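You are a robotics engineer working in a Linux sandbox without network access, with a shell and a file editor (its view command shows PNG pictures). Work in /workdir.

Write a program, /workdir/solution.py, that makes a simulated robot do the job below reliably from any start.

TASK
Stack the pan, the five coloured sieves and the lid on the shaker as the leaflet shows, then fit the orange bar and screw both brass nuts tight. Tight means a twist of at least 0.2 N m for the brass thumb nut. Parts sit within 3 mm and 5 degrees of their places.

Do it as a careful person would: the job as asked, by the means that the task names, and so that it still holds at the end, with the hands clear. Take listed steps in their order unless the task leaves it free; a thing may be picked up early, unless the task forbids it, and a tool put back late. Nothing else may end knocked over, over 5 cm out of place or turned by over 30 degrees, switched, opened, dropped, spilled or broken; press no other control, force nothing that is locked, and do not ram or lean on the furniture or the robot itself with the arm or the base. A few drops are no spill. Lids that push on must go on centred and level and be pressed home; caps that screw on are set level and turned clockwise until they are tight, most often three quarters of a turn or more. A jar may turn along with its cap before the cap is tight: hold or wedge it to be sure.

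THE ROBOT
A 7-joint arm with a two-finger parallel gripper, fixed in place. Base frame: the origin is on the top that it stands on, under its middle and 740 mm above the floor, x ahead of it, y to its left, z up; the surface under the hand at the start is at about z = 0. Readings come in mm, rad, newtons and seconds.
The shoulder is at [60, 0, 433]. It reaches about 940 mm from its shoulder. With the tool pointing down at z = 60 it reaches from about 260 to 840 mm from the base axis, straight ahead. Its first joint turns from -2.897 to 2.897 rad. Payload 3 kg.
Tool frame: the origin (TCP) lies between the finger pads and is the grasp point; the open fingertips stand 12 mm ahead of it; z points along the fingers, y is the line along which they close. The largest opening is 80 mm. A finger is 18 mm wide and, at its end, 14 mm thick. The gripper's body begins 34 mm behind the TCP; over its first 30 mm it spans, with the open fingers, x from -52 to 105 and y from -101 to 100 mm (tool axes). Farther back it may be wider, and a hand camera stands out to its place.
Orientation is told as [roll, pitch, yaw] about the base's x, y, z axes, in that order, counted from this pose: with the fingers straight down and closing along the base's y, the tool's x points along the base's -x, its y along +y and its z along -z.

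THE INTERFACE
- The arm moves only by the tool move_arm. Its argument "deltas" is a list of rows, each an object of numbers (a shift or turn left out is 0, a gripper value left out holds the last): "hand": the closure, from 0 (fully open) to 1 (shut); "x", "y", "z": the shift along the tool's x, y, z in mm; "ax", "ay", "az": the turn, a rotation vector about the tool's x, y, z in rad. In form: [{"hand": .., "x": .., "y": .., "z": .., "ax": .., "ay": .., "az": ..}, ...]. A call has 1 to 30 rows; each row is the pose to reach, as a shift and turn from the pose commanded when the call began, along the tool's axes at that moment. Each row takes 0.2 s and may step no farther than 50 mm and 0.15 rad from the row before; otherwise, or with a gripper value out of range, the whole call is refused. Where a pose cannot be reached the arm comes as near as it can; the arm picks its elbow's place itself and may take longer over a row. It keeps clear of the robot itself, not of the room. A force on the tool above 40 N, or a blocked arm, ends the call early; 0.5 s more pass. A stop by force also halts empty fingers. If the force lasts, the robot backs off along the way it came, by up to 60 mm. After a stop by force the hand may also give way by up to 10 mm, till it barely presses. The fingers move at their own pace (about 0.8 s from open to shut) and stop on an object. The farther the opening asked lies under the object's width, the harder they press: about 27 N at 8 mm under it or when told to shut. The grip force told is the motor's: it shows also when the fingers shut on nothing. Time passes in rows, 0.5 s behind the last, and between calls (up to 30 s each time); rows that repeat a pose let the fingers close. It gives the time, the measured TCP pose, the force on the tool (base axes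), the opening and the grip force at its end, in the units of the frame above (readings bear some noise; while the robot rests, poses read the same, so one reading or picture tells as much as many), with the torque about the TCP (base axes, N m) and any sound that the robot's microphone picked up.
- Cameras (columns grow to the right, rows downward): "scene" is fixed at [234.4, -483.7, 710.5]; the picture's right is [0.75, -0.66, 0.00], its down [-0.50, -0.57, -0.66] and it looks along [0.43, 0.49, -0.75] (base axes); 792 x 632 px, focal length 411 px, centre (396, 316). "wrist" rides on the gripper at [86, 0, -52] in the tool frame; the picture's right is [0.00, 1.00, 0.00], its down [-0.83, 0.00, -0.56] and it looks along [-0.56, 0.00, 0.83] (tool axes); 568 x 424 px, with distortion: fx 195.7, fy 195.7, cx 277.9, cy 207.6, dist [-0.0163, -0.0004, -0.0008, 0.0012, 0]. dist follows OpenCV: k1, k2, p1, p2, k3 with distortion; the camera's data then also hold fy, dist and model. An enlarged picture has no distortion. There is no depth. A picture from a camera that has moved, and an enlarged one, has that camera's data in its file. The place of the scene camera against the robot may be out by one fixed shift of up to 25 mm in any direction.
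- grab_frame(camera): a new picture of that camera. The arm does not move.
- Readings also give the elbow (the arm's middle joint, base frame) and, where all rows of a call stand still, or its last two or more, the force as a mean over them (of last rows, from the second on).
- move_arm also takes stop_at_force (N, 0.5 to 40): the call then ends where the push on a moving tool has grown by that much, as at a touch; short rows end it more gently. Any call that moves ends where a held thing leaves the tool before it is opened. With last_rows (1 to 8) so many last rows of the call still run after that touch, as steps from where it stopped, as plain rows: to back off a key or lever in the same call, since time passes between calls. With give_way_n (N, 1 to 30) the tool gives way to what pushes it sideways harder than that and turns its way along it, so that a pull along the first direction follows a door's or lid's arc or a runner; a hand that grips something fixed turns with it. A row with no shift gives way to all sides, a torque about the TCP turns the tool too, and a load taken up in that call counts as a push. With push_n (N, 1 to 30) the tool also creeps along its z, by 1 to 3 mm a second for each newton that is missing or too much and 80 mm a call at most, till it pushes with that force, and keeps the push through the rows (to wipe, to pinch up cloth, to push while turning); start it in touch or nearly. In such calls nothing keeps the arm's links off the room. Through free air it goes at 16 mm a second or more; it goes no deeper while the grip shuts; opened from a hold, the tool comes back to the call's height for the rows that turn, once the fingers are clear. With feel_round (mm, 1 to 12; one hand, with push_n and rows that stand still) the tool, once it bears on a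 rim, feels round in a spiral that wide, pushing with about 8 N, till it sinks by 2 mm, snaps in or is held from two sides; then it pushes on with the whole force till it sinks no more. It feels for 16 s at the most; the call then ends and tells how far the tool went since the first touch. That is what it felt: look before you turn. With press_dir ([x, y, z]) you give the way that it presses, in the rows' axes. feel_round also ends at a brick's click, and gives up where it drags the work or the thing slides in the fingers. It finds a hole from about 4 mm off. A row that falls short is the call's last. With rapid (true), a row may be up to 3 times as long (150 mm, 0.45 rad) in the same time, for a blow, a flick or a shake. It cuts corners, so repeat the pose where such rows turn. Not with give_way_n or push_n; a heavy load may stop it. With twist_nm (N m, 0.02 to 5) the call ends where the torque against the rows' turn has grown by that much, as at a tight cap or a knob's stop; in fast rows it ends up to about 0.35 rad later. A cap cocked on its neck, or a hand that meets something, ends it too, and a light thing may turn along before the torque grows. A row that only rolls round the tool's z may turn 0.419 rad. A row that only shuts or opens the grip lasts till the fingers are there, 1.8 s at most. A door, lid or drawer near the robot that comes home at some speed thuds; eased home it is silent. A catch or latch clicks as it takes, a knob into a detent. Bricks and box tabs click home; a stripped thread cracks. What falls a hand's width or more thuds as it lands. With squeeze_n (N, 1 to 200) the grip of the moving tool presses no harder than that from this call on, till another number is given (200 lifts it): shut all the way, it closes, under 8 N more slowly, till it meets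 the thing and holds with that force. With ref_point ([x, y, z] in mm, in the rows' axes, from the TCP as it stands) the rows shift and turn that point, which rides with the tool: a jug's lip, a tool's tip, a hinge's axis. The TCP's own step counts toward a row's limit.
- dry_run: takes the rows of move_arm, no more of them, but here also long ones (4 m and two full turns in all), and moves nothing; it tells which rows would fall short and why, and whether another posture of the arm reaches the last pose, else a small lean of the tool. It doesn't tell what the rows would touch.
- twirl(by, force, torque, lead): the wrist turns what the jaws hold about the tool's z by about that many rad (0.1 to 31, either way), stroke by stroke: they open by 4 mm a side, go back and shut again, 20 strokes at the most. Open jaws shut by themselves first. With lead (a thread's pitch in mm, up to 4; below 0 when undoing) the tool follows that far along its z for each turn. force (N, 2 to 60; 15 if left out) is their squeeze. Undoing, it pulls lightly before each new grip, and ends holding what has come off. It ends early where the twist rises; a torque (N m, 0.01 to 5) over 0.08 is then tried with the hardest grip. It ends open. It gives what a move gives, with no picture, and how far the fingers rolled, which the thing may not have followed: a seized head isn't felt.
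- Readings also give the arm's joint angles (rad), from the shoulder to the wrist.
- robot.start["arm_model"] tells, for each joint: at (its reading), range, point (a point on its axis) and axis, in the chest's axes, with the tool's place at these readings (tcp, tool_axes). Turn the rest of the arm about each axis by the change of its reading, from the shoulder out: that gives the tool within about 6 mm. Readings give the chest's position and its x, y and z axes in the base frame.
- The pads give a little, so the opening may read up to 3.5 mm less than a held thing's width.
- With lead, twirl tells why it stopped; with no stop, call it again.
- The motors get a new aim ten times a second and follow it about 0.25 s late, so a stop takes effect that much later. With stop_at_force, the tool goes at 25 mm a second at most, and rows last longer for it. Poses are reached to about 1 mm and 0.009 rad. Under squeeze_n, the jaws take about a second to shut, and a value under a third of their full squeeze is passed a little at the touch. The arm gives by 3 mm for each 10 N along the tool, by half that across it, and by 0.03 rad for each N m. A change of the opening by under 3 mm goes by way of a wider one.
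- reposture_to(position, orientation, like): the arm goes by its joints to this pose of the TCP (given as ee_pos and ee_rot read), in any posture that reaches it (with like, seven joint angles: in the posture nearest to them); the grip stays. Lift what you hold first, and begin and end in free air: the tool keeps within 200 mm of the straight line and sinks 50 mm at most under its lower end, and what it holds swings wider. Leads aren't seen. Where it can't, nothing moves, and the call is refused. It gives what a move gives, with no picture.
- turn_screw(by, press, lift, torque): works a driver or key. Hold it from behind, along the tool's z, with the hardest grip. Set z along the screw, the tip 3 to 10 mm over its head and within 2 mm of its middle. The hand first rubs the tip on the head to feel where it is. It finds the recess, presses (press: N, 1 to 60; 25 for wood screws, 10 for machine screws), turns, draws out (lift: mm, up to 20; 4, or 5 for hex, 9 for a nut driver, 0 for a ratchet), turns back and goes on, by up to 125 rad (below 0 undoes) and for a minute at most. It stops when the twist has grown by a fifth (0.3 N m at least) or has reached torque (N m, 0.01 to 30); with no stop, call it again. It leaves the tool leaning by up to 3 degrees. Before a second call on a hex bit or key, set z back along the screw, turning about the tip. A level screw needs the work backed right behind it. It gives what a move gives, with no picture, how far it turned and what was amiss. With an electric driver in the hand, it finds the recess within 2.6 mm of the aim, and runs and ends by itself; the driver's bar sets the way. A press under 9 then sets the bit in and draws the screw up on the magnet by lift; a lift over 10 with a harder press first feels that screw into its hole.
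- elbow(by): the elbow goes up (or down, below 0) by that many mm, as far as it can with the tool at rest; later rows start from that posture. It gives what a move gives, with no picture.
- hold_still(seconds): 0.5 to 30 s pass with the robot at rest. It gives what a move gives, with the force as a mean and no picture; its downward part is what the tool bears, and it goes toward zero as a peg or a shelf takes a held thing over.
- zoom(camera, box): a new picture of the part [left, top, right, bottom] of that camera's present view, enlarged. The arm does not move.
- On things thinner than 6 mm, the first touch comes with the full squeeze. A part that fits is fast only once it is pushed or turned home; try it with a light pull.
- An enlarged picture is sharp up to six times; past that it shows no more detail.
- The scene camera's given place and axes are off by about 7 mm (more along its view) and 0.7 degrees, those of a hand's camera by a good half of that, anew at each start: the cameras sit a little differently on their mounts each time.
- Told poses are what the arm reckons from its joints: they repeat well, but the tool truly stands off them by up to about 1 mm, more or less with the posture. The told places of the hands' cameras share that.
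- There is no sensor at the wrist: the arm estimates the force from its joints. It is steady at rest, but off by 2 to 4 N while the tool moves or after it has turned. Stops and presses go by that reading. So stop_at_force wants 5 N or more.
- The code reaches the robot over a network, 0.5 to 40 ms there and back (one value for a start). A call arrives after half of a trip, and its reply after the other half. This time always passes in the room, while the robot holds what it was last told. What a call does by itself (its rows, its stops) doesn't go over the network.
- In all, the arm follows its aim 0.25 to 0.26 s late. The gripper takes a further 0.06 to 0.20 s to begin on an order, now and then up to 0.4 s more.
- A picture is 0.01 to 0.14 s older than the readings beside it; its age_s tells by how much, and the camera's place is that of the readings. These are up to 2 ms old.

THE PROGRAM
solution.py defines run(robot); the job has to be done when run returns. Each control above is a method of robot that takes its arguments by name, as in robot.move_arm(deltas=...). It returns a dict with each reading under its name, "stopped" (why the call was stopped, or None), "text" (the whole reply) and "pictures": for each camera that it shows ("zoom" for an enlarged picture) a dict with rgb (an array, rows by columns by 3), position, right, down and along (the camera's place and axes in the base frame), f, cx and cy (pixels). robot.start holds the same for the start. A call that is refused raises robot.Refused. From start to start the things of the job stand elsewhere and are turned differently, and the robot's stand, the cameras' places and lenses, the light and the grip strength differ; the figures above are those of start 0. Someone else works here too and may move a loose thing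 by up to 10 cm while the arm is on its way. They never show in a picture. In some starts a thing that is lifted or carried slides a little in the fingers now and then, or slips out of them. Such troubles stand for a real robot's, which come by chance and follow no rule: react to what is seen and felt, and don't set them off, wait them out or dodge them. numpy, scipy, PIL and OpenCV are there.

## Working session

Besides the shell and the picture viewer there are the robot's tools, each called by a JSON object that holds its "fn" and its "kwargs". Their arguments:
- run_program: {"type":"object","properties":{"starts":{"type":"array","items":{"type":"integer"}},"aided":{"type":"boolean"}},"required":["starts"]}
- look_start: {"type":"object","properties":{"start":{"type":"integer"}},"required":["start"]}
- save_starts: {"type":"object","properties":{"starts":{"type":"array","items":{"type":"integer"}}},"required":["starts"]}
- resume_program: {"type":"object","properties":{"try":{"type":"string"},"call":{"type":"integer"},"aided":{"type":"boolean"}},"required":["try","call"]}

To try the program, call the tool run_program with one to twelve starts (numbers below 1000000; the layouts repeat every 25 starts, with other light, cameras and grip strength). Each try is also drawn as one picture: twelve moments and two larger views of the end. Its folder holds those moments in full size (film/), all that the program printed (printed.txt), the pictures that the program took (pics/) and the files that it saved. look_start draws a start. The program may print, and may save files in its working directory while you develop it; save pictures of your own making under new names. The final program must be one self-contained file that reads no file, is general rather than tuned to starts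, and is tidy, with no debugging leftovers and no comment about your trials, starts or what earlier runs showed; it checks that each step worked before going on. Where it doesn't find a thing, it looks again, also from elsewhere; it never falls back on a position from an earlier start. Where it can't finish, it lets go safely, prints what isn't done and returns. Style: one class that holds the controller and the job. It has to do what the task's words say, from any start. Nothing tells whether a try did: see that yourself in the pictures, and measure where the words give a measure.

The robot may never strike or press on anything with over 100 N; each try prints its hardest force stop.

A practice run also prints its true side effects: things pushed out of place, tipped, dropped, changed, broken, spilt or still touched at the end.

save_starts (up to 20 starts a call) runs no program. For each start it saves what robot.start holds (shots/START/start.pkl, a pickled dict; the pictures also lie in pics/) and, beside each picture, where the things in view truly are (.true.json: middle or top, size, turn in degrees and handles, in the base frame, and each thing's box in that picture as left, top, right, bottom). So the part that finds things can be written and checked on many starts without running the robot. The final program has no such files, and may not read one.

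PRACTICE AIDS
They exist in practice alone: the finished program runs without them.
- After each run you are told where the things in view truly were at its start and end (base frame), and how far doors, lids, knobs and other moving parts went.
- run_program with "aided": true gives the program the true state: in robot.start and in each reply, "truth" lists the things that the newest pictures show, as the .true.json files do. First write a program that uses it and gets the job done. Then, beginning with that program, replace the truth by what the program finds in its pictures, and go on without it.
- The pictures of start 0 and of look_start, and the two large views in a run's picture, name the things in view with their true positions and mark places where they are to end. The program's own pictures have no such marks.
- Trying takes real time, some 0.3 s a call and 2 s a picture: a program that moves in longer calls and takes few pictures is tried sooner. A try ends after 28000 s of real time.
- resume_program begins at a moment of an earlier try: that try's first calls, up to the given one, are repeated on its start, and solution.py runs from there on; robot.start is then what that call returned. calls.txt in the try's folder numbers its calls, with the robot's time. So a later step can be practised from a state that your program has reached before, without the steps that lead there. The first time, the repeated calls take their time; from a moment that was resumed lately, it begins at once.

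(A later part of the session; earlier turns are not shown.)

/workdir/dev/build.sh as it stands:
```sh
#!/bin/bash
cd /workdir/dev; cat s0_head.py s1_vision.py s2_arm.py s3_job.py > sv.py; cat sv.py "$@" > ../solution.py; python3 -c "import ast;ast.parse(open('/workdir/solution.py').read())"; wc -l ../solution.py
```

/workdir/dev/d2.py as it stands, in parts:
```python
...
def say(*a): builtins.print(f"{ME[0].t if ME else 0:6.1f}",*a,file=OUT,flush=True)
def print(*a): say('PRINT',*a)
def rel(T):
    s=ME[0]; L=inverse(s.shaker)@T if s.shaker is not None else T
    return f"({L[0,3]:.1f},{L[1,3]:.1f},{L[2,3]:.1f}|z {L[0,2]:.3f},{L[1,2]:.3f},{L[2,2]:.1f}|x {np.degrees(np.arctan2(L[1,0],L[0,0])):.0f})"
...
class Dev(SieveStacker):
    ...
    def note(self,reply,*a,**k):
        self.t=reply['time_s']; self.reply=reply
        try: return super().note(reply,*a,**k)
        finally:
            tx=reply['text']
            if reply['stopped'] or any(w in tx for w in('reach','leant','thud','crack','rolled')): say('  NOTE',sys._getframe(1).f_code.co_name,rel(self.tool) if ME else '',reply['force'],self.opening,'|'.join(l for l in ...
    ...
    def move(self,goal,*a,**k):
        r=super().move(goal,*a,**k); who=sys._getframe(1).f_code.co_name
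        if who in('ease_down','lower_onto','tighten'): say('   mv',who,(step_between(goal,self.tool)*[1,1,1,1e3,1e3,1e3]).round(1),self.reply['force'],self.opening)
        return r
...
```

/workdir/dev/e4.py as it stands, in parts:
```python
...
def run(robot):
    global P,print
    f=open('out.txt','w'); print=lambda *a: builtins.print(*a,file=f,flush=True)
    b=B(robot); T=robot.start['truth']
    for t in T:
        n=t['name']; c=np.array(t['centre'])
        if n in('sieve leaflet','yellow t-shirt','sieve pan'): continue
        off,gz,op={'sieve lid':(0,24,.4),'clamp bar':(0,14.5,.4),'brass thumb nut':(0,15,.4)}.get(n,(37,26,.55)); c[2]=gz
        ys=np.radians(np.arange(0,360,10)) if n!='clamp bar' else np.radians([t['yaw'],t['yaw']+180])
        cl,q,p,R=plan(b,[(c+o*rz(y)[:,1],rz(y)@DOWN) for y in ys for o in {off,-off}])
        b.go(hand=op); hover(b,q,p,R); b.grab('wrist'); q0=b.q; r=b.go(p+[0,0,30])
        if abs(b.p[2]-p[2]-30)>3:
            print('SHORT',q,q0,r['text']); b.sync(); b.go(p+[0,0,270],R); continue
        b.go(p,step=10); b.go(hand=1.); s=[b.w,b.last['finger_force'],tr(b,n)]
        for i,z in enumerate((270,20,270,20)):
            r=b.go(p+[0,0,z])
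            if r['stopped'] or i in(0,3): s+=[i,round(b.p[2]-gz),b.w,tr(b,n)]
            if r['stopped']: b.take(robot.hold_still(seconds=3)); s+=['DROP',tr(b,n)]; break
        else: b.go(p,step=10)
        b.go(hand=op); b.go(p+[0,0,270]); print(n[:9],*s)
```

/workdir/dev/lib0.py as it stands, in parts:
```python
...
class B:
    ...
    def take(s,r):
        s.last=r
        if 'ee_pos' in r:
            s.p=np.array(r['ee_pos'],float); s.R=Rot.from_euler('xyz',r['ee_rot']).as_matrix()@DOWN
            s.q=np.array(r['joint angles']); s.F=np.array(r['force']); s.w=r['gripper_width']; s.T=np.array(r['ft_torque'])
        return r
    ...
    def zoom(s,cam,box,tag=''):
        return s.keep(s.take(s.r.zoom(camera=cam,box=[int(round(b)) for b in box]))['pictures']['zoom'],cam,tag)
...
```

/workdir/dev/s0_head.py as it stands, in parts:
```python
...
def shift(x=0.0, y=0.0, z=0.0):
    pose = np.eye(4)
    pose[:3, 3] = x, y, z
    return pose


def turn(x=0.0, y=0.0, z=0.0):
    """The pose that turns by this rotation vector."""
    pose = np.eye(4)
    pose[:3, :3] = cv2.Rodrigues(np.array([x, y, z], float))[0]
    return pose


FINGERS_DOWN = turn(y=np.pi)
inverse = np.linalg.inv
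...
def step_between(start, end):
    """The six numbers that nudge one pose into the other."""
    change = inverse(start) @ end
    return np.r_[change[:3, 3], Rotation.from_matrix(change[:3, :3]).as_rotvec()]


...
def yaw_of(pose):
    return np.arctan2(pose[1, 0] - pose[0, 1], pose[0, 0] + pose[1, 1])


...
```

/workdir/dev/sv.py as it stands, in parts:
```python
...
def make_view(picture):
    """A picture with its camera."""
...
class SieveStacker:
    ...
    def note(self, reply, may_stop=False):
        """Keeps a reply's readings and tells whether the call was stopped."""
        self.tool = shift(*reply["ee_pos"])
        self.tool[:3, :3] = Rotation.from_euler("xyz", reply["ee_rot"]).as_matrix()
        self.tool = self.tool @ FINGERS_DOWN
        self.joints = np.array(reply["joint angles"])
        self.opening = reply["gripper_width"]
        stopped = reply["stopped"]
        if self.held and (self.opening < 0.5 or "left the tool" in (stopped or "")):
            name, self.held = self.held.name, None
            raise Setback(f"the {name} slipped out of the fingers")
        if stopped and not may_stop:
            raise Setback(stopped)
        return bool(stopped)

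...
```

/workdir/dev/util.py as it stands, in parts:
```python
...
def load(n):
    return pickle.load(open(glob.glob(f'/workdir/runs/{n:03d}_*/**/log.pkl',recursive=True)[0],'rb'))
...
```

View /workdir/dev/a.png

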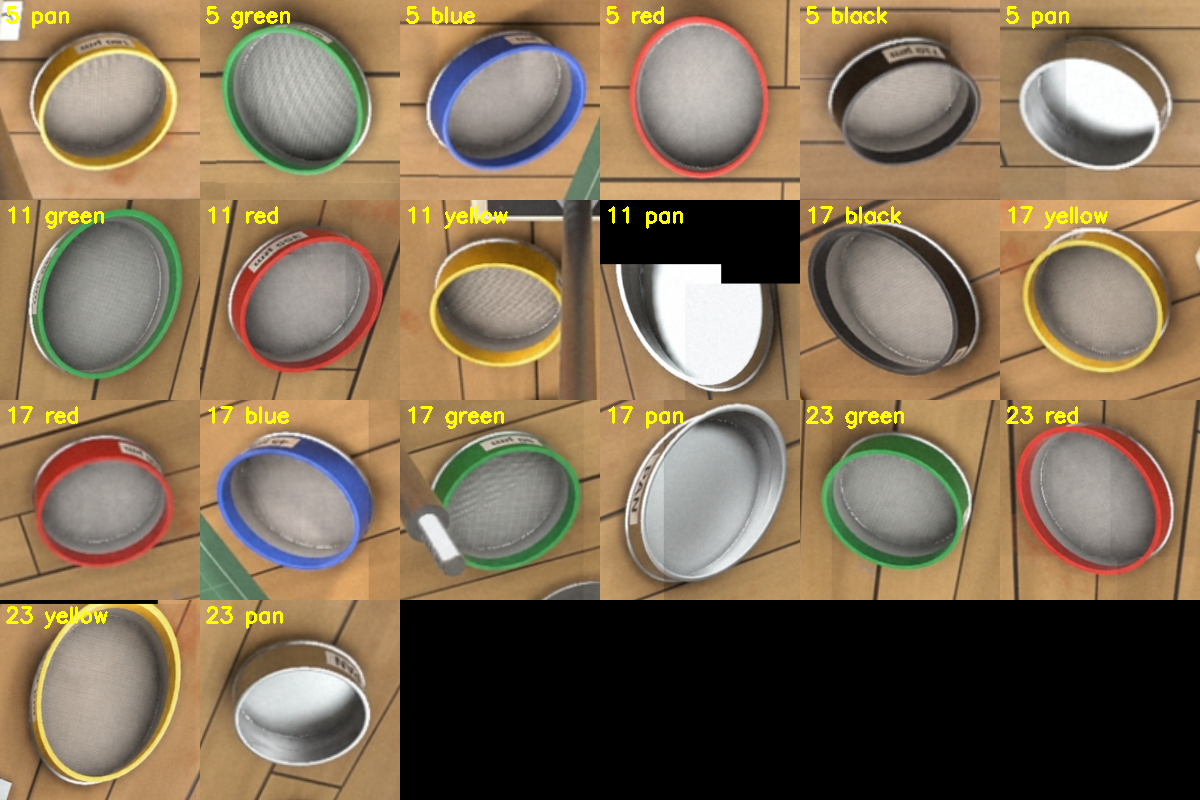

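```bash
cd /workdir/dev && cat > e5.py <<'E'
def restore(robot,path):
    s=Dev.__new__(Dev); vars(s).update(pickle.load(open(path+'/state.pkl','rb'))); s.robot=robot; ME.append(s)
    s.held=None
    r=robot.hold_still(seconds=0.5); s.note(r)
    s.lens=make_view(robot.grab_frame(camera='wrist')['pictures']['wrist'])
    return s
E
cat > e6.py <<'E'
def run(robot):
    s=restore(robot,'/workdir/runs/019_start1')
    def rep(tag,r=None):
        r=r or s.reply
        say(tag,rel(s.tool),'q7 %.2f'%s.joints[6],r['force'],r['ft_torque'],r['gripper_width'],r['finger_force'],r['stopped'],r.get('sound',''))
    def truth():
        r=robot.grab_frame(camera='scene')
        say('TRUTH',[t for t in r['truth'] if 'nut' in str(t) and 'brass' in str(t)])
    rep('start'); truth()
    def at(q7,z):
        T=s.tool@turn(z=q7-s.joints[6])
        return s.shaker@shift(-74,0,z)@turn(z=yaw_of(inverse(s.shaker)@T@FINGERS_DOWN))@FINGERS_DOWN
    def roll(by,z,per=0.4,**k):
        # rows about the axis
        n=int(abs(by)/per)+1; z0=s.tool[2,3]
        base=at(s.joints[6],z0); rows=[]
        for i in range(1,n+1):
            d=step_between(s.tool,base@shift(z=(z0-z)*i/n))
            rows.append(dict(x=d[0],y=d[1],z=d[2],az=by*i/n))
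        try: s.note(robot.move_arm(deltas=rows,**k),may_stop=True)
        except robot.Refused as e: say('REFUSED',e)
    roll(-3.3-s.joints[6],242); rep('back')
    z=242
    for k in range(9):
        s.move(at(s.joints[6],z),pace=5); rep('centred')
        s.note(robot.move_arm(deltas=[{'hand':1}],squeeze_n=200)); rep('shut')
        z=max(234.5,z-1.0)
        roll(5.0,z,twist_nm=0.3); rep('turned'); st=s.reply['stopped']
        s.note(robot.hold_still(seconds=0.5)); rep('rest')
        if st: break
        s.note(robot.move_arm(deltas=[{'hand':1-35/80}])); rep('open'); truth()
        roll(-3.3-s.joints[6],z); rep('back')
    truth()
    s.note(robot.move_arm(deltas=[{'hand':1-35/80}])); rep('open')
    roll(-2.3-s.joints[6],234.5); rep('back'); s.move(at(s.joints[6],234.5),pace=5)
    for k in range(4): roll(0.1,234.5,per=.06); rep('free')
    s.note(robot.move_arm(deltas=[{'hand':1}],squeeze_n=200)); rep('shut')
    for k in range(14): roll(0.1,234.5,per=.06); rep('twist')
    truth()
    s.note(robot.move_arm(deltas=[{'hand':1-35/80}])); rep('open'); truth()
    s.move(shift(z=40)@s.tool)
E
./build.sh d2.py e5.py e6.py; sed -n 236,242p ../runs/019_start1/calls.txt
```

```text
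1319 ../solution.py
236 323.7 s zoom
237 325.5 s reposture_to
238 327.0 s move_arm
239 328.0 s move_arm
240 328.7 s move_arm
241 329.4 s move_arm
242 394.3 s twirl
```

{"fn": "resume_program", "kwargs": {"try": "019_start1", "call": 241, "aided": true}}

```text
start 1: the program crashed; ended at 360 s after 35 calls; force stops 0; side effects: none; picture: runs/020_start1/film.png
truly, at the start (base frame, mm): sieve pan middle [745.0, 299.0, 15.0], turned 146.0 degrees; blue sieve middle [270.0, 64.0, 15.0], turned -22.0 degrees; green sieve middle [601.0, 167.0, 15.0], turned 74.0 degrees; yellow sieve middle [465.0, 68.0, 15.0], turned -18.0 degrees; red sieve middle [284.0, 285.0, 15.0], turned -4.0 degrees; black sieve middle [148.0, 306.0, 15.0], turned 172.0 degrees; sieve lid middle [618.0, 329.0, 14.0], turned 59.0 degrees; clamp bar middle [453.0, 366.0, 6.0], turned -15.0 degrees; brass thumb nut middle [742.0, 96.0, 7.0], turned 76.0 degrees; brass thumb nut middle [613.0, 78.0, 7.0], turned -135.0 degrees; sieve leaflet middle [464.0, 540.0, 133.0], turned -4.0 degrees
truly, at the end (base frame, mm): sieve pan middle [461.0, 205.0, 51.0], turned -139.0 degrees; blue sieve middle [461.0, 205.0, 75.0], turned -141.0 degrees; green sieve middle [461.0, 204.0, 99.0], turned 103.0 degrees; yellow sieve middle [460.0, 204.0, 123.0], turned -18.0 degrees; red sieve middle [461.0, 204.0, 147.0], turned -33.0 degrees; black sieve middle [461.0, 204.0, 171.0], turned 96.0 degrees; sieve lid middle [461.0, 204.0, 194.0], turned 74.0 degrees; clamp bar middle [461.0, 204.0, 214.0], turned 0.0 degrees; brass thumb nut middle [386.0, 205.0, 234.0], turned -136.0 degrees; brass thumb nut middle [613.0, 78.0, 7.0], turned -135.0 degrees; sieve leaflet middle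 [464.0, 540.0, 133.0], turned -4.0 degrees
Traceback (most recent call last):
  File "solution.py", line 1319, in run
    s.move(shift(z=40)@s.tool)
    ~~~~~~^^^^^^^^^^^^^^^^^^^^
  File "solution.py", line 1261, in move
    r=super().move(goal,*a,**k); who=sys._getframe(1).f_code.co_name
  File "solution.py", line 799, in move
    raise Setback("the arm fell short of its goal")
RuntimeError: the arm fell short of its goal
```

```bash
cd /workdir/runs && cut -c1-330 020_start1/out.txt | head -40
```

```text
 330.4 start (-74.0,-0.0,242.7|z 0.003,-0.001,-1.0|x -105) q7 -0.75 [0.5, 0.5, 0.0] [-0.04, 0.11, -0.04] 37.5 0.1 None 
 330.4 TRUTH [{'name': 'brass thumb nut', 'centre': [386.0, 205.0, 234.0], 'size': [27.0, 27.0, 14.0], 'yaw': 91.0, 'tilt': 0, 'foot_top_z': [227.0, 241.0]}, {'name': 'brass thumb nut', 'centre': [613.0, 78.0, 7.0], 'size': [27.0, 27.0, 14.0], 'yaw': -135.0, 'tilt': 0, 'foot_top_z': [0.0, 14.0]}]
 332.6 back (-73.9,0.2,242.0|z 0.004,0.006,-1.0|x 41) q7 -3.28 [1.5, 0.5, -1.7] [-0.08, 0.07, -0.25] 37.5 0.0 None 
 333.2 centred (-73.7,0.3,242.0|z 0.005,-0.002,-1.0|x 41) q7 -3.26 [1.0, -0.3, -1.9] [0.01, 0.07, -0.25] 37.5 0.0 None 
 334.4 shut (-74.3,0.7,242.1|z 0.005,-0.002,-1.0|x 41) q7 -3.26 [0.4, 3.4, -2.0] [-0.03, -0.01, -0.28] 25.7 36.0 None 
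 336.5   NOTE roll (-74.8,-0.1,241.4|z 0.000,0.000,-1.0|x -108) [0.3, 0.9, 2.2] 25.7 stopped in row 8: the torque grew by the amount asked; the commanded pose is now the measured one
 336.5 turned (-74.8,-0.1,241.4|z 0.000,0.000,-1.0|x -108) q7 -0.71 [0.3, 0.9, 2.2] [-0.15, 0.09, 0.19] 25.7 35.6 stopped in row 8: the torque grew by the amount asked; the commanded pose is now the measured one 
 337.5 rest (-74.8,-0.1,241.4|z -0.002,0.001,-1.0|x -108) q7 -0.71 [0.1, 1.1, 2.1] [-0.13, 0.13, 0.19] 25.7 35.9 None 
 337.5 TRUTH [{'name': 'brass thumb nut', 'centre': [386.0, 205.0, 234.0], 'size': [27.0, 27.0, 14.0], 'yaw': -60.0, 'tilt': 0, 'foot_top_z': [227.0, 241.0]}, {'name': 'brass thumb nut', 'centre': [613.0, 78.0, 7.0], 'size': [27.0, 27.0, 14.0], 'yaw': -135.0, 'tilt': 0, 'foot_top_z': [0.0, 14.0]}]
 338.4 open (-74.8,-0.0,241.4|z -0.002,0.001,-1.0|x -108) q7 -0.71 [0.2, 1.1, 1.9] [-0.13, 0.11, 0.16] 34.6 0.2 None 
 339.7 back (-73.7,-0.1,234.2|z -0.002,-0.001,-1.0|x -17) q7 -2.29 [1.3, 0.6, 1.5] [-0.11, 0.14, -0.02] 34.6 0.1 None 
 341.3 free (-74.5,0.1,235.2|z -0.002,-0.001,-1.0|x -23) q7 -2.18 [0.1, 1.3, 1.1] [-0.12, 0.01, -0.11] 34.6 0.1 None 
 342.2 free (-74.3,0.3,234.4|z -0.002,0.000,-1.0|x -28) q7 -2.09 [0.3, 1.0, 0.7] [-0.19, 0.0, -0.09] 34.6 0.1 None 
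 343.1 free (-74.3,0.2,234.1|z -0.003,-0.001,-1.0|x -34) q7 -1.99 [0.7, 2.1, 0.8] [-0.25, -0.07, -0.08] 34.6 0.0 None 
 344.0 free (-73.2,-0.5,234.5|z -0.003,-0.000,-1.0|x -40) q7 -1.89 [0.3, 0.9, 0.2] [-0.04, -0.16, 0.02] 34.6 0.0 None 
 344.9 shut (-73.3,-0.6,234.6|z -0.003,-0.000,-1.0|x -40) q7 -1.89 [0.2, 0.8, 0.2] [-0.04, -0.13, 0.02] 25.9 36.1 None 
 345.9 twist (-73.4,-0.7,234.5|z -0.001,-0.001,-1.0|x -46) q7 -1.79 [2.7, -3.3, 1.7] [-0.08, -0.17, 0.02] 25.9 35.3 None 
 346.8 twist (-73.6,-0.8,234.5|z -0.003,0.000,-1.0|x -51) q7 -1.69 [3.3, -5.5, 1.4] [-0.13, -0.07, -0.07] 25.9 36.2 None 
 347.6 twist (-73.7,-0.8,234.5|z -0.002,-0.000,-1.0|x -57) q7 -1.59 [3.5, -7.9, 2.3] [-0.15, 0.04, 0.07] 25.9 35.9 None 
 348.6 twist (-73.9,-1.0,234.3|z -0.004,0.003,-1.0|x -63) q7 -1.50 [3.3, -11.2, 2.4] [-0.23, 0.03, 0.16] 25.9 36.2 None 
 349.4 twist (-74.5,-0.0,234.3|z -0.001,0.004,-1.0|x -69) q7 -1.40 [4.5, -10.8, 1.0] [-0.25, -0.08, 0.23] 25.9 36.0 None 
 350.4 twist (-74.5,-0.1,234.2|z -0.001,0.003,-1.0|x -75) q7 -1.29 [5.6, -12.2, 1.8] [-0.12, 0.01, 0.25] 25.9 35.8 None 
 351.3 twist (-74.6,-0.1,234.2|z -0.003,0.005,-1.0|x -80) q7 -1.20 [2.2, -12.4, 1.2] [0.14, -0.02, 0.27] 25.9 36.1 None 
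 352.4 twist (-74.7,-0.0,234.2|z -0.002,0.005,-1.0|x -86) q7 -1.10 [-1.6, -12.9, 2.2] [0.09, -0.04, 0.24] 25.9 35.8 None 
 353.3 twist (-74.8,-0.0,234.2|z -0.002,0.005,-1.0|x -92) q7 -1.00 [1.0, -11.8, -0.6] [-0.04, 0.12, 0.23] 25.9 35.8 None 
 354.2 twist (-74.8,-0.0,234.2|z -0.002,0.003,-1.0|x -97) q7 -0.90 [-2.9, -12.3, 1.3] [0.1, 0.25, 0.18] 25.9 36.7 None 
 355.1 twist (-74.9,-0.0,234.1|z -0.003,0.003,-1.0|x -103) q7 -0.80 [-8.8, -13.0, 4.2] [-0.14, -0.03, 0.2] 25.9 35.7 None 
 356.0 twist (-74.9,-0.0,234.1|z -0.003,0.001,-1.0|x -109) q7 -0.70 [-9.8, -11.2, 0.3] [-0.01, 0.13, 0.19] 25.9 36.5 None 
 356.9 twist (-75.0,-0.0,234.1|z -0.003,-0.002,-1.0|x -115) q7 -0.59 [-13.9, -12.0, 0.7] [0.17, -0.02, 0.24] 25.9 35.3 None 
 357.8 twist (-75.0,0.1,234.1|z -0.003,-0.004,-1.0|x -120) q7 -0.49 [-15.5, -12.1, -0.9] [0.21, -0.02, 0.43] 25.9 35.8 None 
 357.8 TRUTH [{'name': 'brass thumb nut', 'centre': [386.0, 205.0, 234.0], 'size': [27.0, 27.0, 14.0], 'yaw': -136.0, 'tilt': 0, 'foot_top_z': [227.0, 241.0]}, {'name': 'brass thumb nut', 'centre': [613.0, 78.0, 7.0], 'size': [27.0, 27.0, 14.0], 'yaw': -135.0, 'tilt': 0, 'foot_top_z': [0.0, 14.0]}]
 359.3 open (-74.9,-0.0,234.1|z -0.003,-0.004,-1.0|x -120) q7 -0.49 [0.4, 0.2, 2.3] [-0.08, 0.17, 0.39] 34.8 0.0 None 
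 359.3 TRUTH [{'name': 'brass thumb nut', 'centre': [386.0, 205.0, 234.0], 'size': [27.0, 27.0, 14.0], 'yaw': -136.0, 'tilt': 0, 'foot_top_z': [227.0, 241.0]}, {'name': 'brass thumb nut', 'centre': [613.0, 78.0, 7.0], 'size': [27.0, 27.0, 14.0], 'yaw': -135.0, 'tilt': 0, 'foot_top_z': [0.0, 14.0]}]
```

```bash
cd /workdir/dev && cat > e6.py <<'E'
def run(robot):
    s=restore(robot,'/workdir/runs/019_start1')
    def rep(tag,r=None):
        r=r or s.reply
        say(tag,rel(s.tool).split('|')[0],'q7 %.2f'%s.joints[6],r['force'],r['ft_torque'][2],r['gripper_width'],r['finger_force'],(r['stopped'] or '')[:40],r.get('sound',''))
    def truth():
        r=robot.grab_frame(camera='scene')
        say('TRUTH',[(t['centre'],t['yaw']) for t in r['truth'] if 'brass' in str(t)][:1])
    rep('start'); truth()
    def roll(by,dz=0,per=0.4,**k):
        n=int(abs(by)/per)+1
        rows=[dict(z=dz*i/n,az=by*i/n) for i in range(1,n+1)]
        try: s.note(robot.move_arm(deltas=rows,**k),may_stop=True)
        except robot.Refused as e: say('REFUSED',e)
    roll(-3.3-s.joints[6]); rep('back')
    for k in range(9):
        s.note(robot.move_arm(deltas=[{'hand':1}],squeeze_n=10)); rep('shut')
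        roll(5.0,1.0 if k<7 else 0.25); rep('turned')
        s.note(robot.move_arm(deltas=[{'hand':1-35/80}])); rep('open'); truth()
        roll(-5.0); rep('back')
    roll(2.5); rep('free')
    for k in range(3): roll(0.1,per=.06); rep('free')
    for sq in (10,20,200):
        s.note(robot.move_arm(deltas=[{'hand':1}],squeeze_n=sq)); rep('shut')
        for k in range(6): roll(0.1,per=.06); rep('twist')
        s.note(robot.move_arm(deltas=[{'hand':1-35/80}])); rep('open'); truth()
    roll(-3)
    s.note(robot.move_arm(deltas=[{'hand':1}],squeeze_n=200)); rep('shut')
    roll(3); rep('twist')
    s.note(robot.move_arm(deltas=[{'hand':1-35/80}])); rep('open'); truth()
    say(s.reply['text'])
    s.move(shift(z=40)@s.tool)
E
./build.sh d2.py e5.py e6.py; python3 - <<'E'
import re,glob,numpy as np
D=[]
for f in glob.glob('/workdir/runs/019*/out.txt'):
    cur=[]
    for l in open(f):
        m=re.search(r'mv ease_down \[(.*?)\]',l)
        if m:
            cur.append([float(x) for x in m.group(1).split()])
            if len(cur)==4: D.append(cur); cur=[]
        else: cur=[]
D=np.array(D); print(D.shape); print(D.std(0).round(2))
for k in range(3): print([round(np.corrcoef(D[:,k,j],D[:,k+1,j])[0,1],2) for j in range(6)])
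E
```

```text
1310 ../solution.py
(39, 4, 6)
[[0.48 0.46 0.44 2.86 2.77 3.32]
 [0.39 0.37 0.39 3.12 3.34 4.17]
 [0.31 0.42 0.44 3.29 3.65 3.55]
 [0.47 0.45 0.42 3.17 3.21 3.38]]
[np.float64(-0.42), np.float64(-0.4), np.float64(-0.3), np.float64(-0.55), np.float64(-0.32), np.float64(-0.59)]
[np.float64(-0.33), np.float64(-0.46), np.float64(-0.55), np.float64(-0.13), np.float64(-0.2), np.float64(-0.39)]
[np.float64(-0.46), np.float64(-0.49), np.float64(-0.54), np.float64(-0.45), np.float64(-0.41), np.float64(-0.27)]
```

{"fn": "resume_program", "kwargs": {"try": "019_start1", "call": 241, "aided": true}}

```text
start 1: the program ran to its end; ended at 450 s after 86 calls; force stops 0; side effects: none; picture: runs/021_start1/film.png
truly, at the start (base frame, mm): sieve pan middle [745.0, 299.0, 15.0], turned 146.0 degrees; blue sieve middle [270.0, 64.0, 15.0], turned -22.0 degrees; green sieve middle [601.0, 167.0, 15.0], turned 74.0 degrees; yellow sieve middle [465.0, 68.0, 15.0], turned -18.0 degrees; red sieve middle [284.0, 285.0, 15.0], turned -4.0 degrees; black sieve middle [148.0, 306.0, 15.0], turned 172.0 degrees; sieve lid middle [618.0, 329.0, 14.0], turned 59.0 degrees; clamp bar middle [453.0, 366.0, 6.0], turned -15.0 degrees; brass thumb nut middle [742.0, 96.0, 7.0], turned 76.0 degrees; brass thumb nut middle [613.0, 78.0, 7.0], turned -135.0 degrees; sieve leaflet middle [464.0, 540.0, 133.0], turned -4.0 degrees
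truly, at the end (base frame, mm): sieve pan middle [461.0, 205.0, 51.0], turned -139.0 degrees; blue sieve middle [461.0, 205.0, 75.0], turned -141.0 degrees; green sieve middle [461.0, 204.0, 99.0], turned 103.0 degrees; yellow sieve middle [460.0, 204.0, 123.0], turned -18.0 degrees; red sieve middle [461.0, 204.0, 147.0], turned -33.0 degrees; black sieve middle [461.0, 204.0, 171.0], turned 96.0 degrees; sieve lid middle [461.0, 204.0, 194.0], turned 74.0 degrees; clamp bar middle [461.0, 204.0, 214.0], turned 0.0 degrees; brass thumb nut middle [386.0, 205.0, 227.0], turned 68.0 degrees; brass thumb nut middle [613.0, 78.0, 7.0], turned -135.0 degrees; sieve leaflet middle [464.0, 540.0, 133.0], turned -4.0 degrees
```

```bash
cd /workdir/runs && cut -c1-200 021_start1/out.txt | grep -v ' back'
```

```text
 330.4 start (-74.0,-0.0,242.7 q7 -0.75 [0.5, 0.5, 0.0] -0.04 37.5 0.1  
 330.4 TRUTH [([386.0, 205.0, 234.0], 91.0)]
 334.1 shut (-74.6,0.6,242.4 q7 -3.28 [0.8, 3.3, -1.4] -0.26 26.2 10.2  
 337.2 turned (-74.6,0.2,241.2 q7 1.67 [0.4, -0.1, 4.3] 0.84 25.9 8.9  
 338.1 open (-74.6,0.2,241.1 q7 1.66 [1.3, -1.0, 4.3] 0.9 34.8 0.0  
 338.1 TRUTH [([386.0, 205.0, 233.0], 160.0)]
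 342.7 shut (-74.6,0.6,241.5 q7 -3.29 [0.6, 5.1, -1.0] -0.39 26.7 10.4  
 345.8 turned (-74.0,-0.7,240.2 q7 1.68 [0.5, -4.9, 5.7] 0.88 26.7 9.7  
 346.9 open (-73.9,-0.0,240.6 q7 1.67 [1.7, -1.8, 4.6] 0.8 34.6 0.0  
 346.9 TRUTH [([386.0, 205.0, 233.0], -121.0)]
 351.5 shut (-74.1,0.8,240.1 q7 -3.28 [1.4, 5.0, -0.8] -0.24 26.2 9.7  
 354.6 turned (-74.8,0.5,239.3 q7 1.66 [-1.0, 2.1, 4.0] 0.96 25.9 9.6  
 356.0 open (-74.8,0.5,239.2 q7 1.67 [2.5, -1.3, 4.2] 0.94 34.8 0.1  
 356.0 TRUTH [([386.0, 205.0, 231.0], -50.0)]
 360.6 shut (-74.3,0.8,239.4 q7 -3.29 [1.5, 3.6, -0.7] -0.33 26.7 9.9  
 363.7 turned (-74.4,0.1,238.2 q7 1.68 [2.0, -2.6, 3.8] 0.93 26.7 9.8  
 364.6 open (-74.4,0.2,238.2 q7 1.67 [2.1, -2.3, 3.5] 0.95 34.8 0.1  
 364.6 TRUTH [([386.0, 205.0, 231.0], 26.0)]
 369.2 shut (-74.4,0.6,238.3 q7 -3.29 [1.7, 5.3, -0.3] -0.18 25.9 10.4  
 372.3 turned (-74.9,0.7,237.3 q7 1.67 [-2.2, 2.1, 6.0] 0.77 25.9 10.4  
 373.6 open (-74.9,0.7,237.3 q7 1.67 [1.6, -2.2, 4.6] 0.82 34.8 0.1  
 373.6 TRUTH [([386.0, 205.0, 230.0], 99.0)]
 378.3 shut (-74.5,0.5,237.1 q7 -3.30 [-0.2, 4.3, -1.7] -0.22 26.7 9.5  
 381.4 turned (-74.2,0.1,235.7 q7 1.65 [0.5, -1.5, 4.7] 0.84 26.7 9.8  
 382.3 open (-74.2,0.1,235.7 q7 1.64 [1.8, -2.1, 4.1] 0.88 34.8 0.0  
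 382.3 TRUTH [([386.0, 205.0, 229.0], 176.0)]
 386.9 shut (-74.4,0.6,236.2 q7 -3.29 [-0.9, 4.0, -1.1] -0.36 25.9 10.1  
 390.1 turned (-74.7,0.4,234.9 q7 1.65 [-3.5, 2.5, 3.5] 0.83 25.9 10.0  
 391.4 open (-74.7,0.3,234.8 q7 1.65 [0.9, -1.6, 3.2] 0.81 34.8 0.1  
 391.4 TRUTH [([386.0, 205.0, 228.0], -110.0)]
 396.0 shut (-74.4,0.7,234.9 q7 -3.30 [1.0, 4.4, -1.1] -0.2 26.7 10.3  
 399.1 turned (-74.4,-0.1,235.2 q7 1.66 [0.5, -0.7, 3.3] 0.87 26.7 9.9  
 400.0 open (-74.4,-0.1,235.1 q7 1.65 [1.7, -0.7, 3.4] 0.95 34.6 0.1  
 400.0 TRUTH [([386.0, 205.0, 227.0], 79.0)]
 405.0 shut (-74.6,0.5,234.6 q7 -3.31 [-3.6, 4.1, -0.4] -0.36 26.5 10.3  
 408.1 turned (-74.4,-0.7,235.4 q7 1.66 [1.2, -2.7, 3.7] 0.9 26.2 9.1  
 409.0 open (-74.3,-0.6,235.4 q7 1.65 [1.0, -1.4, 3.3] 0.84 35.1 0.1  
 409.0 TRUTH [([386.0, 205.0, 227.0], 72.0)]
 414.3 free (-74.1,-0.4,235.0 q7 -0.83 [0.5, -0.3, -1.2] 0.08 35.1 0.0  
 415.2 free (-74.0,-0.0,234.5 q7 -0.73 [0.7, 0.2, -0.2] -0.02 35.1 0.0  
 416.1 free (-74.0,-0.1,234.4 q7 -0.63 [0.5, -0.3, -0.4] 0.08 35.1 0.1  
 417.0 free (-73.9,-0.3,234.3 q7 -0.53 [1.5, -1.0, 0.3] 0.09 35.1 0.1  
 418.5 shut (-74.8,0.3,234.7 q7 -0.53 [-2.6, -1.7, 2.2] 0.03 26.2 9.7  
 419.4 twist (-74.7,0.4,234.7 q7 -0.43 [-1.5, -0.8, 0.4] 0.14 25.9 8.4  
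 420.3 twist (-74.7,0.5,234.6 q7 -0.33 [0.0, 2.2, 0.5] 0.21 26.5 10.3  
 421.2 twist (-74.9,0.3,234.5 q7 -0.23 [-1.6, -0.7, -0.1] 0.28 26.7 11.0  
 422.1 twist (-74.6,0.6,234.6 q7 -0.13 [-0.6, 3.6, 1.6] 0.35 26.7 11.0  
 423.0 twist (-74.3,0.8,234.4 q7 -0.02 [-1.9, 2.0, 1.0] 0.13 26.2 10.0  
 423.9 twist (-74.9,0.4,234.4 q7 0.07 [-4.4, -0.1, 3.0] 0.27 25.9 8.8  
 425.7 open (-74.9,0.4,234.3 q7 0.07 [1.3, -0.4, 1.3] 0.26 34.8 0.0  
 425.7 TRUTH [([386.0, 205.0, 227.0], 72.0)]
 427.0 shut (-74.9,0.4,234.3 q7 0.07 [1.6, 0.1, 1.4] 0.34 25.9 17.2  
 427.9 twist (-74.4,0.7,234.3 q7 0.17 [1.7, 2.5, 1.0] 0.47 26.2 18.3  
 428.8 twist (-74.4,0.6,234.3 q7 0.27 [-2.6, 2.9, 3.0] 0.46 26.5 19.7  
 429.7 twist (-74.1,0.5,234.5 q7 0.37 [-1.6, 1.0, 3.3] 0.3 26.5 19.5  
 430.6 twist (-74.1,0.4,234.5 q7 0.47 [-0.1, 4.8, 1.6] 0.48 26.2 18.8  
 431.5 twist (-74.2,0.4,234.5 q7 0.56 [-1.8, 2.5, 3.8] 0.68 25.9 17.5  
 432.5 twist (-74.1,0.4,234.5 q7 0.66 [1.0, -0.1, 0.6] 0.77 25.9 17.8  
 433.6 open (-74.1,0.4,234.5 q7 0.67 [1.2, -0.5, 0.6] 0.58 35.1 0.1  
 433.6 TRUTH [([386.0, 205.0, 227.0], 72.0)]
 434.8 shut (-74.1,0.4,234.5 q7 0.67 [-0.7, -1.7, 4.6] 0.66 25.7 35.9  
 436.4 twist (-74.2,0.4,234.4 q7 0.76 [0.6, -1.7, 2.8] 0.79 25.9 35.5  
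 437.3 twist (-74.3,0.4,234.6 q7 0.86 [1.3, -1.2, 2.1] 0.7 26.2 35.8  
 438.2 twist (-74.4,0.4,234.8 q7 0.97 [3.2, -0.7, 2.5] 0.63 25.9 36.2  
 439.1 twist (-74.9,0.3,235.0 q7 1.06 [2.8, 0.0, 2.2] 0.57 25.7 36.0  
 440.0 twist (-75.1,0.4,235.1 q7 1.15 [1.0, -0.6, 3.1] 0.9 25.4 36.3  
 440.9 twist (-74.7,0.1,235.3 q7 1.24 [1.1, -1.6, 3.5] 1.02 25.9 36.1  
 442.8 open (-74.2,0.5,234.5 q7 1.26 [1.4, -1.8, 3.3] 0.77 34.8 0.1  
 442.8 TRUTH [([386.0, 205.0, 227.0], 70.0)]
 445.8 shut (-74.4,-0.2,234.4 q7 -1.72 [-0.2, -0.8, 0.2] -0.26 26.2 36.4  
 447.9 twist (-74.6,0.1,234.5 q7 1.26 [0.7, -3.4, 5.3] 1.14 25.7 35.4  
 449.3 open (-74.5,0.1,234.5 q7 1.26 [1.2, -1.9, 3.1] 0.82 34.8 0.0  
 449.3 TRUTH [([386.0, 205.0, 227.0], 68.0)]
 449.3 time_s: 449.3
ee_pos: [386.3, 204.6, 234.5]
ee_rot: [0.0, -0.002, -0.743]
force: [1.2, -1.9, 3.1]
mean force: [1.1, -2.06, 2.98]
ft_torque: [0.17, 0.55, 0.82]
gripper_width: 34.8
finger_force: 0.0
joint angles: [0.218, -0.077, 0.356, 2.775, 0.061, 0.438, 1.262]
elbow: [105.2, 40.0, 754.1]
joints allow a turn about the tool's z of: [0.873, -4.887]
chest position: [0.1, 0.1, 432.9]
chest axes: [[1.0, 0.0, 0.0], [0.0, 1.0, 0.0], [0.0, 0.0, 1.0]]
```

```bash
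cd /workdir/dev && grep -n '40[0-4]\.[0-9] s' ../runs/021_start1/calls.txt; cat > e6.py <<'E'
def run(robot):
    s=restore(robot,'/workdir/runs/019_start1')
    def truth():
        r=robot.grab_frame(camera='scene')
        return [(t['centre'][2],t['yaw']) for t in r['truth'] if 'brass' in str(t)][:1]
    def roll(by,dz=0,per=0.4,**k):
        n=int(abs(by)/per)+1
        rows=[dict(z=dz*i/n,az=by*i/n) for i in range(1,n+1)]
        try: s.note(robot.move_arm(deltas=rows,**k),may_stop=True)
        except robot.Refused as e: say('REFUSED',e)
    def tq(n=6): return np.array([s.reply['ft_torque'][2]]+[robot.hold_still(seconds=0.5)['ft_torque'][2] for _ in range(n)])
    say(truth())
    for sq in (2,5,10,15,20,27,200,200,200):
        roll(-3.2-s.joints[6])
        s.note(robot.move_arm(deltas=[{'hand':1}]*2,squeeze_n=sq))
        roll(1.2,per=.06); a=tq(); ff=s.reply['finger_force']; w=s.opening
        s.note(robot.move_arm(deltas=[{'hand':1-35/80}])); b=tq()
        say(sq,ff,w,a,b,'diff %.3f'%(a.mean()-b.mean()),truth())
    for sq in (200,200,200):
        roll(-3.2-s.joints[6])
        s.note(robot.move_arm(deltas=[{'hand':1}]*2,squeeze_n=sq))
        roll(2.4); a=tq(); ff=s.reply['finger_force']; w=s.opening
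        s.note(robot.move_arm(deltas=[{'hand':1-35/80}])); b=tq()
        say('fast',sq,ff,w,a,b,'diff %.3f'%(a.mean()-b.mean()),truth())
    roll(-1.5-s.joints[6])
    for sq in (5,10,15,20,27,200):
        s.note(robot.move_arm(deltas=[{'hand':1}]*2,squeeze_n=sq))
        roll(-0.6,per=.06); a=tq(); ff=s.reply['finger_force']; w=s.opening
        s.note(robot.move_arm(deltas=[{'hand':1-35/80}])); b=tq()
        say('undo',sq,ff,w,a,b,'diff %.3f'%(a.mean()-b.mean()),truth())
        roll(0.6)
    s.move(shift(z=40)@s.tool)
E
./build.sh d2.py e5.py e6.py
```

```text
283:283 400.0 s move_arm
284:284 400.0 s grab_frame
285:285 403.3 s move_arm
1310 ../solution.py
```

{"fn": "resume_program", "kwargs": {"try": "021_start1", "call": 285, "aided": true}}

```text
start 1: the program ran to its end; ended at 753 s after 311 calls; force stops 0; side effects: none; picture: runs/022_start1/film.png
truly, at the start (base frame, mm): sieve pan middle [745.0, 299.0, 15.0], turned 146.0 degrees; blue sieve middle [270.0, 64.0, 15.0], turned -22.0 degrees; green sieve middle [601.0, 167.0, 15.0], turned 74.0 degrees; yellow sieve middle [465.0, 68.0, 15.0], turned -18.0 degrees; red sieve middle [284.0, 285.0, 15.0], turned -4.0 degrees; black sieve middle [148.0, 306.0, 15.0], turned 172.0 degrees; sieve lid middle [618.0, 329.0, 14.0], turned 59.0 degrees; clamp bar middle [453.0, 366.0, 6.0], turned -15.0 degrees; brass thumb nut middle [742.0, 96.0, 7.0], turned 76.0 degrees; brass thumb nut middle [613.0, 78.0, 7.0], turned -135.0 degrees; sieve leaflet middle [464.0, 540.0, 133.0], turned -4.0 degrees
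truly, at the end (base frame, mm): sieve pan middle [461.0, 205.0, 51.0], turned -139.0 degrees; blue sieve middle [461.0, 205.0, 75.0], turned -141.0 degrees; green sieve middle [461.0, 204.0, 99.0], turned 103.0 degrees; yellow sieve middle [460.0, 204.0, 123.0], turned -18.0 degrees; red sieve middle [461.0, 204.0, 147.0], turned -33.0 degrees; black sieve middle [461.0, 204.0, 171.0], turned 96.0 degrees; sieve lid middle [461.0, 204.0, 194.0], turned 74.0 degrees; clamp bar middle [461.0, 205.0, 214.0], turned 0.0 degrees; brass thumb nut middle [386.0, 205.0, 227.0], turned 102.0 degrees; brass thumb nut middle [613.0, 78.0, 7.0], turned -135.0 degrees; sieve leaflet middle [464.0, 540.0, 133.0], turned -4.0 degrees
```

```bash
cd /workdir/runs && cut -c1-200 022_start1/out.txt
```

```text
 404.3 [(227.0, 79.0)]
 419.8 2 3.1 26.7 [-0.2  -0.22 -0.19 -0.2  -0.18 -0.2  -0.2 ] [-0.22 -0.22 -0.19 -0.22 -0.24 -0.22 -0.22] diff 0.020 [(227.0, 79.0)]
 431.4   NOTE roll (-74.1,0.5,234.9|z 0.003,0.002,-1.0|x 5) [1.6, 1.5, -1.9] 26.2 stopped in row 11: the held thing left the tool; the commanded pose is now the measured one
 439.2 5 2.9 26.2 [-0.18 -0.21 -0.17 -0.17 -0.17 -0.17 -0.2 ] [-0.21 -0.21 -0.21 -0.2  -0.2  -0.18 -0.18] diff 0.017 [(227.0, 79.0)]
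 459.5 10 9.8 26.5 [-0.22 -0.25 -0.25 -0.27 -0.22 -0.22 -0.25] [-0.28 -0.28 -0.28 -0.27 -0.27 -0.27 -0.27] diff 0.034 [(227.0, 78.0)]
 481.8 15 14.7 26.2 [-0.24 -0.22 -0.23 -0.25 -0.26 -0.23 -0.21] [-0.3  -0.29 -0.3  -0.3  -0.29 -0.31 -0.3 ] diff 0.064 [(227.0, 76.0)]
 502.2 20 17.3 25.9 [ 0.   -0.12 -0.1  -0.12 -0.1  -0.08 -0.08] [-0.2  -0.21 -0.2  -0.21 -0.21 -0.21 -0.22] diff 0.123 [(227.0, 75.0)]
 522.3 27 23.9 25.7 [-0.01 -0.1  -0.14 -0.15 -0.17 -0.23 -0.15] [-0.24 -0.26 -0.25 -0.24 -0.24 -0.25 -0.24] diff 0.110 [(227.0, 73.0)]
 542.3 200 36.1 25.7 [-0.2  -0.35 -0.4  -0.39 -0.46 -0.38 -0.36] [-0.28 -0.28 -0.27 -0.28 -0.27 -0.27 -0.28] diff -0.087 [(227.0, 69.0)]
 562.2 200 36.0 25.7 [-0.23 -0.35 -0.29 -0.33 -0.32 -0.31 -0.37] [-0.27 -0.27 -0.27 -0.26 -0.27 -0.27 -0.26] diff -0.047 [(227.0, 68.0)]
 582.2 200 35.7 25.7 [-0.37 -0.47 -0.39 -0.45 -0.45 -0.31 -0.41] [-0.3  -0.28 -0.29 -0.28 -0.29 -0.29 -0.26] diff -0.123 [(227.0, 68.0)]
 600.0 fast 200 35.8 25.7 [0.32 0.23 0.07 0.15 0.01 0.19 0.04] [-0.09 -0.08 -0.07 -0.07 -0.09 -0.08 -0.09] diff 0.226 [(227.0, 67.0)]
 618.2 fast 200 36.0 25.7 [0.23 0.23 0.21 0.13 0.19 0.17 0.28] [0.   0.01 0.03 0.02 0.03 0.02 0.02] diff 0.187 [(227.0, 66.0)]
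 636.5 fast 200 35.8 25.7 [ 0.23  0.24  0.09  0.06  0.21  0.05 -0.02] [-0.05 -0.04 -0.04 -0.05 -0.05 -0.05 -0.05] diff 0.170 [(227.0, 65.0)]
 654.8 undo 5 5.0 26.7 [-0.19 -0.2  -0.24 -0.27 -0.31 -0.3  -0.32] [-0.33 -0.32 -0.32 -0.31 -0.3  -0.31 -0.33] diff 0.056 [(227.0, 65.0)]
 673.5 undo 10 10.9 26.7 [-0.39 -0.37 -0.36 -0.32 -0.34 -0.32 -0.29] [-0.26 -0.26 -0.26 -0.26 -0.25 -0.26 -0.27] diff -0.081 [(227.0, 65.0)]
 691.5 undo 15 16.0 26.5 [-0.44 -0.41 -0.37 -0.42 -0.46 -0.41 -0.4 ] [-0.35 -0.34 -0.36 -0.38 -0.38 -0.36 -0.38] diff -0.051 [(227.0, 65.0)]
 709.4 undo 20 21.0 26.2 [-0.52 -0.51 -0.43 -0.37 -0.46 -0.47 -0.39] [-0.36 -0.36 -0.37 -0.36 -0.38 -0.37 -0.36] diff -0.084 [(227.0, 66.0)]
 727.3 undo 27 25.8 26.2 [-0.35 -0.3  -0.28 -0.3  -0.36 -0.28 -0.37] [-0.32 -0.33 -0.33 -0.33 -0.32 -0.33 -0.35] diff 0.010 [(227.0, 67.0)]
 745.4 undo 200 35.6 25.7 [-0.29 -0.3  -0.3  -0.29 -0.31 -0.34 -0.33] [-0.32 -0.32 -0.33 -0.31 -0.32 -0.33 -0.31] diff 0.011 [(227.0, 102.0)]
```

```bash
cd /workdir/dev && cat > e6.py <<'E'
def run(robot):
    s=restore(robot,'/workdir/runs/019_start1')
    def truth():
        r=robot.zoom(camera='wrist',box=[200,150,360,270])
        return [t['yaw'] for t in r['truth'] if 'brass' in str(t) and t['centre'][2]>100]
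    def roll(by,dz=0,per=0.4,**k):
        n=int(abs(by)/per)+1
        rows=[dict(z=dz*i/n,az=by*i/n) for i in range(1,n+1)]
        try: s.note(robot.move_arm(deltas=rows,**k),may_stop=True)
        except robot.Refused as e: say('REFUSED',e)
    roll(-2.5-s.joints[6])
    s.note(robot.move_arm(deltas=[{'hand':1}]*2,squeeze_n=200))
    roll(-.6); roll(0.45)
    for k in range(36):
        roll(0.025); say('%.3f'%s.joints[6],s.reply['ft_torque'][2],s.opening,truth())
    s.note(robot.move_arm(deltas=[{'hand':1-35/80}])); say(s.reply['ft_torque'][2])
    for sq in (18,18,22,22,27,27):
        roll(-3.3-s.joints[6])
        s.note(robot.move_arm(deltas=[{'hand':1}]*2,squeeze_n=200))
        if sq==18 and k: roll(.3); roll(-.3); roll(-.3); roll(.3); s.note(robot.move_arm(deltas=[{'hand':1-35/80}])); roll(1); s.note(robot.move_arm(deltas=[{'hand':1}]*2)); roll(-1); k=0; say('loose',truth())
        s.note(robot.move_arm(deltas=[{'hand':1}]*2,squeeze_n=sq))
        roll(5); a=s.reply['ft_torque'][2]
        s.note(robot.move_arm(deltas=[{'hand':1-35/80}])); say(sq,'%.2f'%(a-s.reply['ft_torque'][2]),truth())
    s.move(shift(z=40)@s.tool)
E
./build.sh d2.py e5.py e6.py
```

```text
1302 ../solution.py
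```

{"fn": "resume_program", "kwargs": {"try": "021_start1", "call": 285, "aided": true}}

```text
start 1: the program ran to its end; ended at 500 s after 125 calls; force stops 1, the hardest at 40 N; side effects: none; picture: runs/023_start1/film.png
truly, at the start (base frame, mm): sieve pan middle [745.0, 299.0, 15.0], turned 146.0 degrees; blue sieve middle [270.0, 64.0, 15.0], turned -22.0 degrees; green sieve middle [601.0, 167.0, 15.0], turned 74.0 degrees; yellow sieve middle [465.0, 68.0, 15.0], turned -18.0 degrees; red sieve middle [284.0, 285.0, 15.0], turned -4.0 degrees; black sieve middle [148.0, 306.0, 15.0], turned 172.0 degrees; sieve lid middle [618.0, 329.0, 14.0], turned 59.0 degrees; clamp bar middle [453.0, 366.0, 6.0], turned -15.0 degrees; brass thumb nut middle [742.0, 96.0, 7.0], turned 76.0 degrees; brass thumb nut middle [613.0, 78.0, 7.0], turned -135.0 degrees; sieve leaflet middle [464.0, 540.0, 133.0], turned -4.0 degrees
truly, at the end (base frame, mm): sieve pan middle [461.0, 205.0, 51.0], turned -139.0 degrees; blue sieve middle [461.0, 205.0, 75.0], turned -141.0 degrees; green sieve middle [461.0, 204.0, 99.0], turned 103.0 degrees; yellow sieve middle [460.0, 204.0, 123.0], turned -18.0 degrees; red sieve middle [461.0, 204.0, 147.0], turned -33.0 degrees; black sieve middle [461.0, 204.0, 171.0], turned 96.0 degrees; sieve lid middle [461.0, 204.0, 194.0], turned 74.0 degrees; clamp bar middle [461.0, 204.0, 214.0], turned 0.0 degrees; brass thumb nut middle [386.0, 205.0, 227.0], turned 66.0 degrees; brass thumb nut middle [613.0, 78.0, 7.0], turned -135.0 degrees; sieve leaflet middle [464.0, 540.0, 133.0], turned -4.0 degrees
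```

```bash
cd /workdir/runs && cut -c8-200 023_start1/out.txt | paste - - - 
```

```text
-2.625 -0.22 25.4 [79.0]	-2.601 -0.17 25.4 [77.0]	-2.578 -0.18 25.4 [76.0]
-2.555 -0.26 25.4 [75.0]	-2.524 -0.04 25.4 [74.0]	-2.494 -0.08 25.4 [73.0]
-2.466 -0.03 25.4 [71.0]	-2.454 -0.02 25.7 [71.0]	-2.428 -0.01 25.7 [70.0]
-2.402 -0.08 25.7 [70.0]	-2.375 -0.08 25.9 [69.0]	-2.351 -0.18 25.9 [69.0]
-2.318 -0.33 25.9 [69.0]	-2.299 -0.23 25.9 [69.0]	-2.281 -0.22 26.2 [69.0]
-2.253 -0.12 26.2 [69.0]	-2.227 0.02 26.2 [69.0]	-2.204 -0.09 26.2 [68.0]
-2.173 -0.13 26.2 [68.0]	-2.150 -0.16 25.9 [68.0]	-2.126 -0.18 25.9 [68.0]
-2.100 -0.17 25.9 [68.0]	-2.073 -0.19 25.9 [68.0]	-2.047 -0.23 25.7 [68.0]
-2.028 -0.33 25.7 [68.0]	-1.997 -0.15 25.4 [68.0]	-1.972 -0.15 25.4 [68.0]
-1.951 -0.12 25.4 [68.0]	-1.932 -0.07 25.4 [68.0]	-1.908 0.02 25.4 [68.0]
-1.887 0.11 25.7 [68.0]	-1.861 0.18 25.7 [67.0]	-1.827 0.18 25.7 [67.0]
-1.806 0.13 25.9 [67.0]	-1.785 0.14 25.9 [67.0]	-1.759 0.05 25.9 [67.0]
-0.27	loose [142.0]	18 0.11 [72.0]
18 0.16 [70.0]	22 0.15 [69.0]	22 0.07 [68.0]
27 0.09 [67.0]	  NOTE roll (-74.6,0.4,234.9|z 0.001,0.002,-1.0|x -115) [0.1, -0.1, 0.4] 26.2 stopped in row 9: the force on the tool passed its limit at 40 N (the readings are from after the stop); the comman	27 0.16 [66.0]
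```

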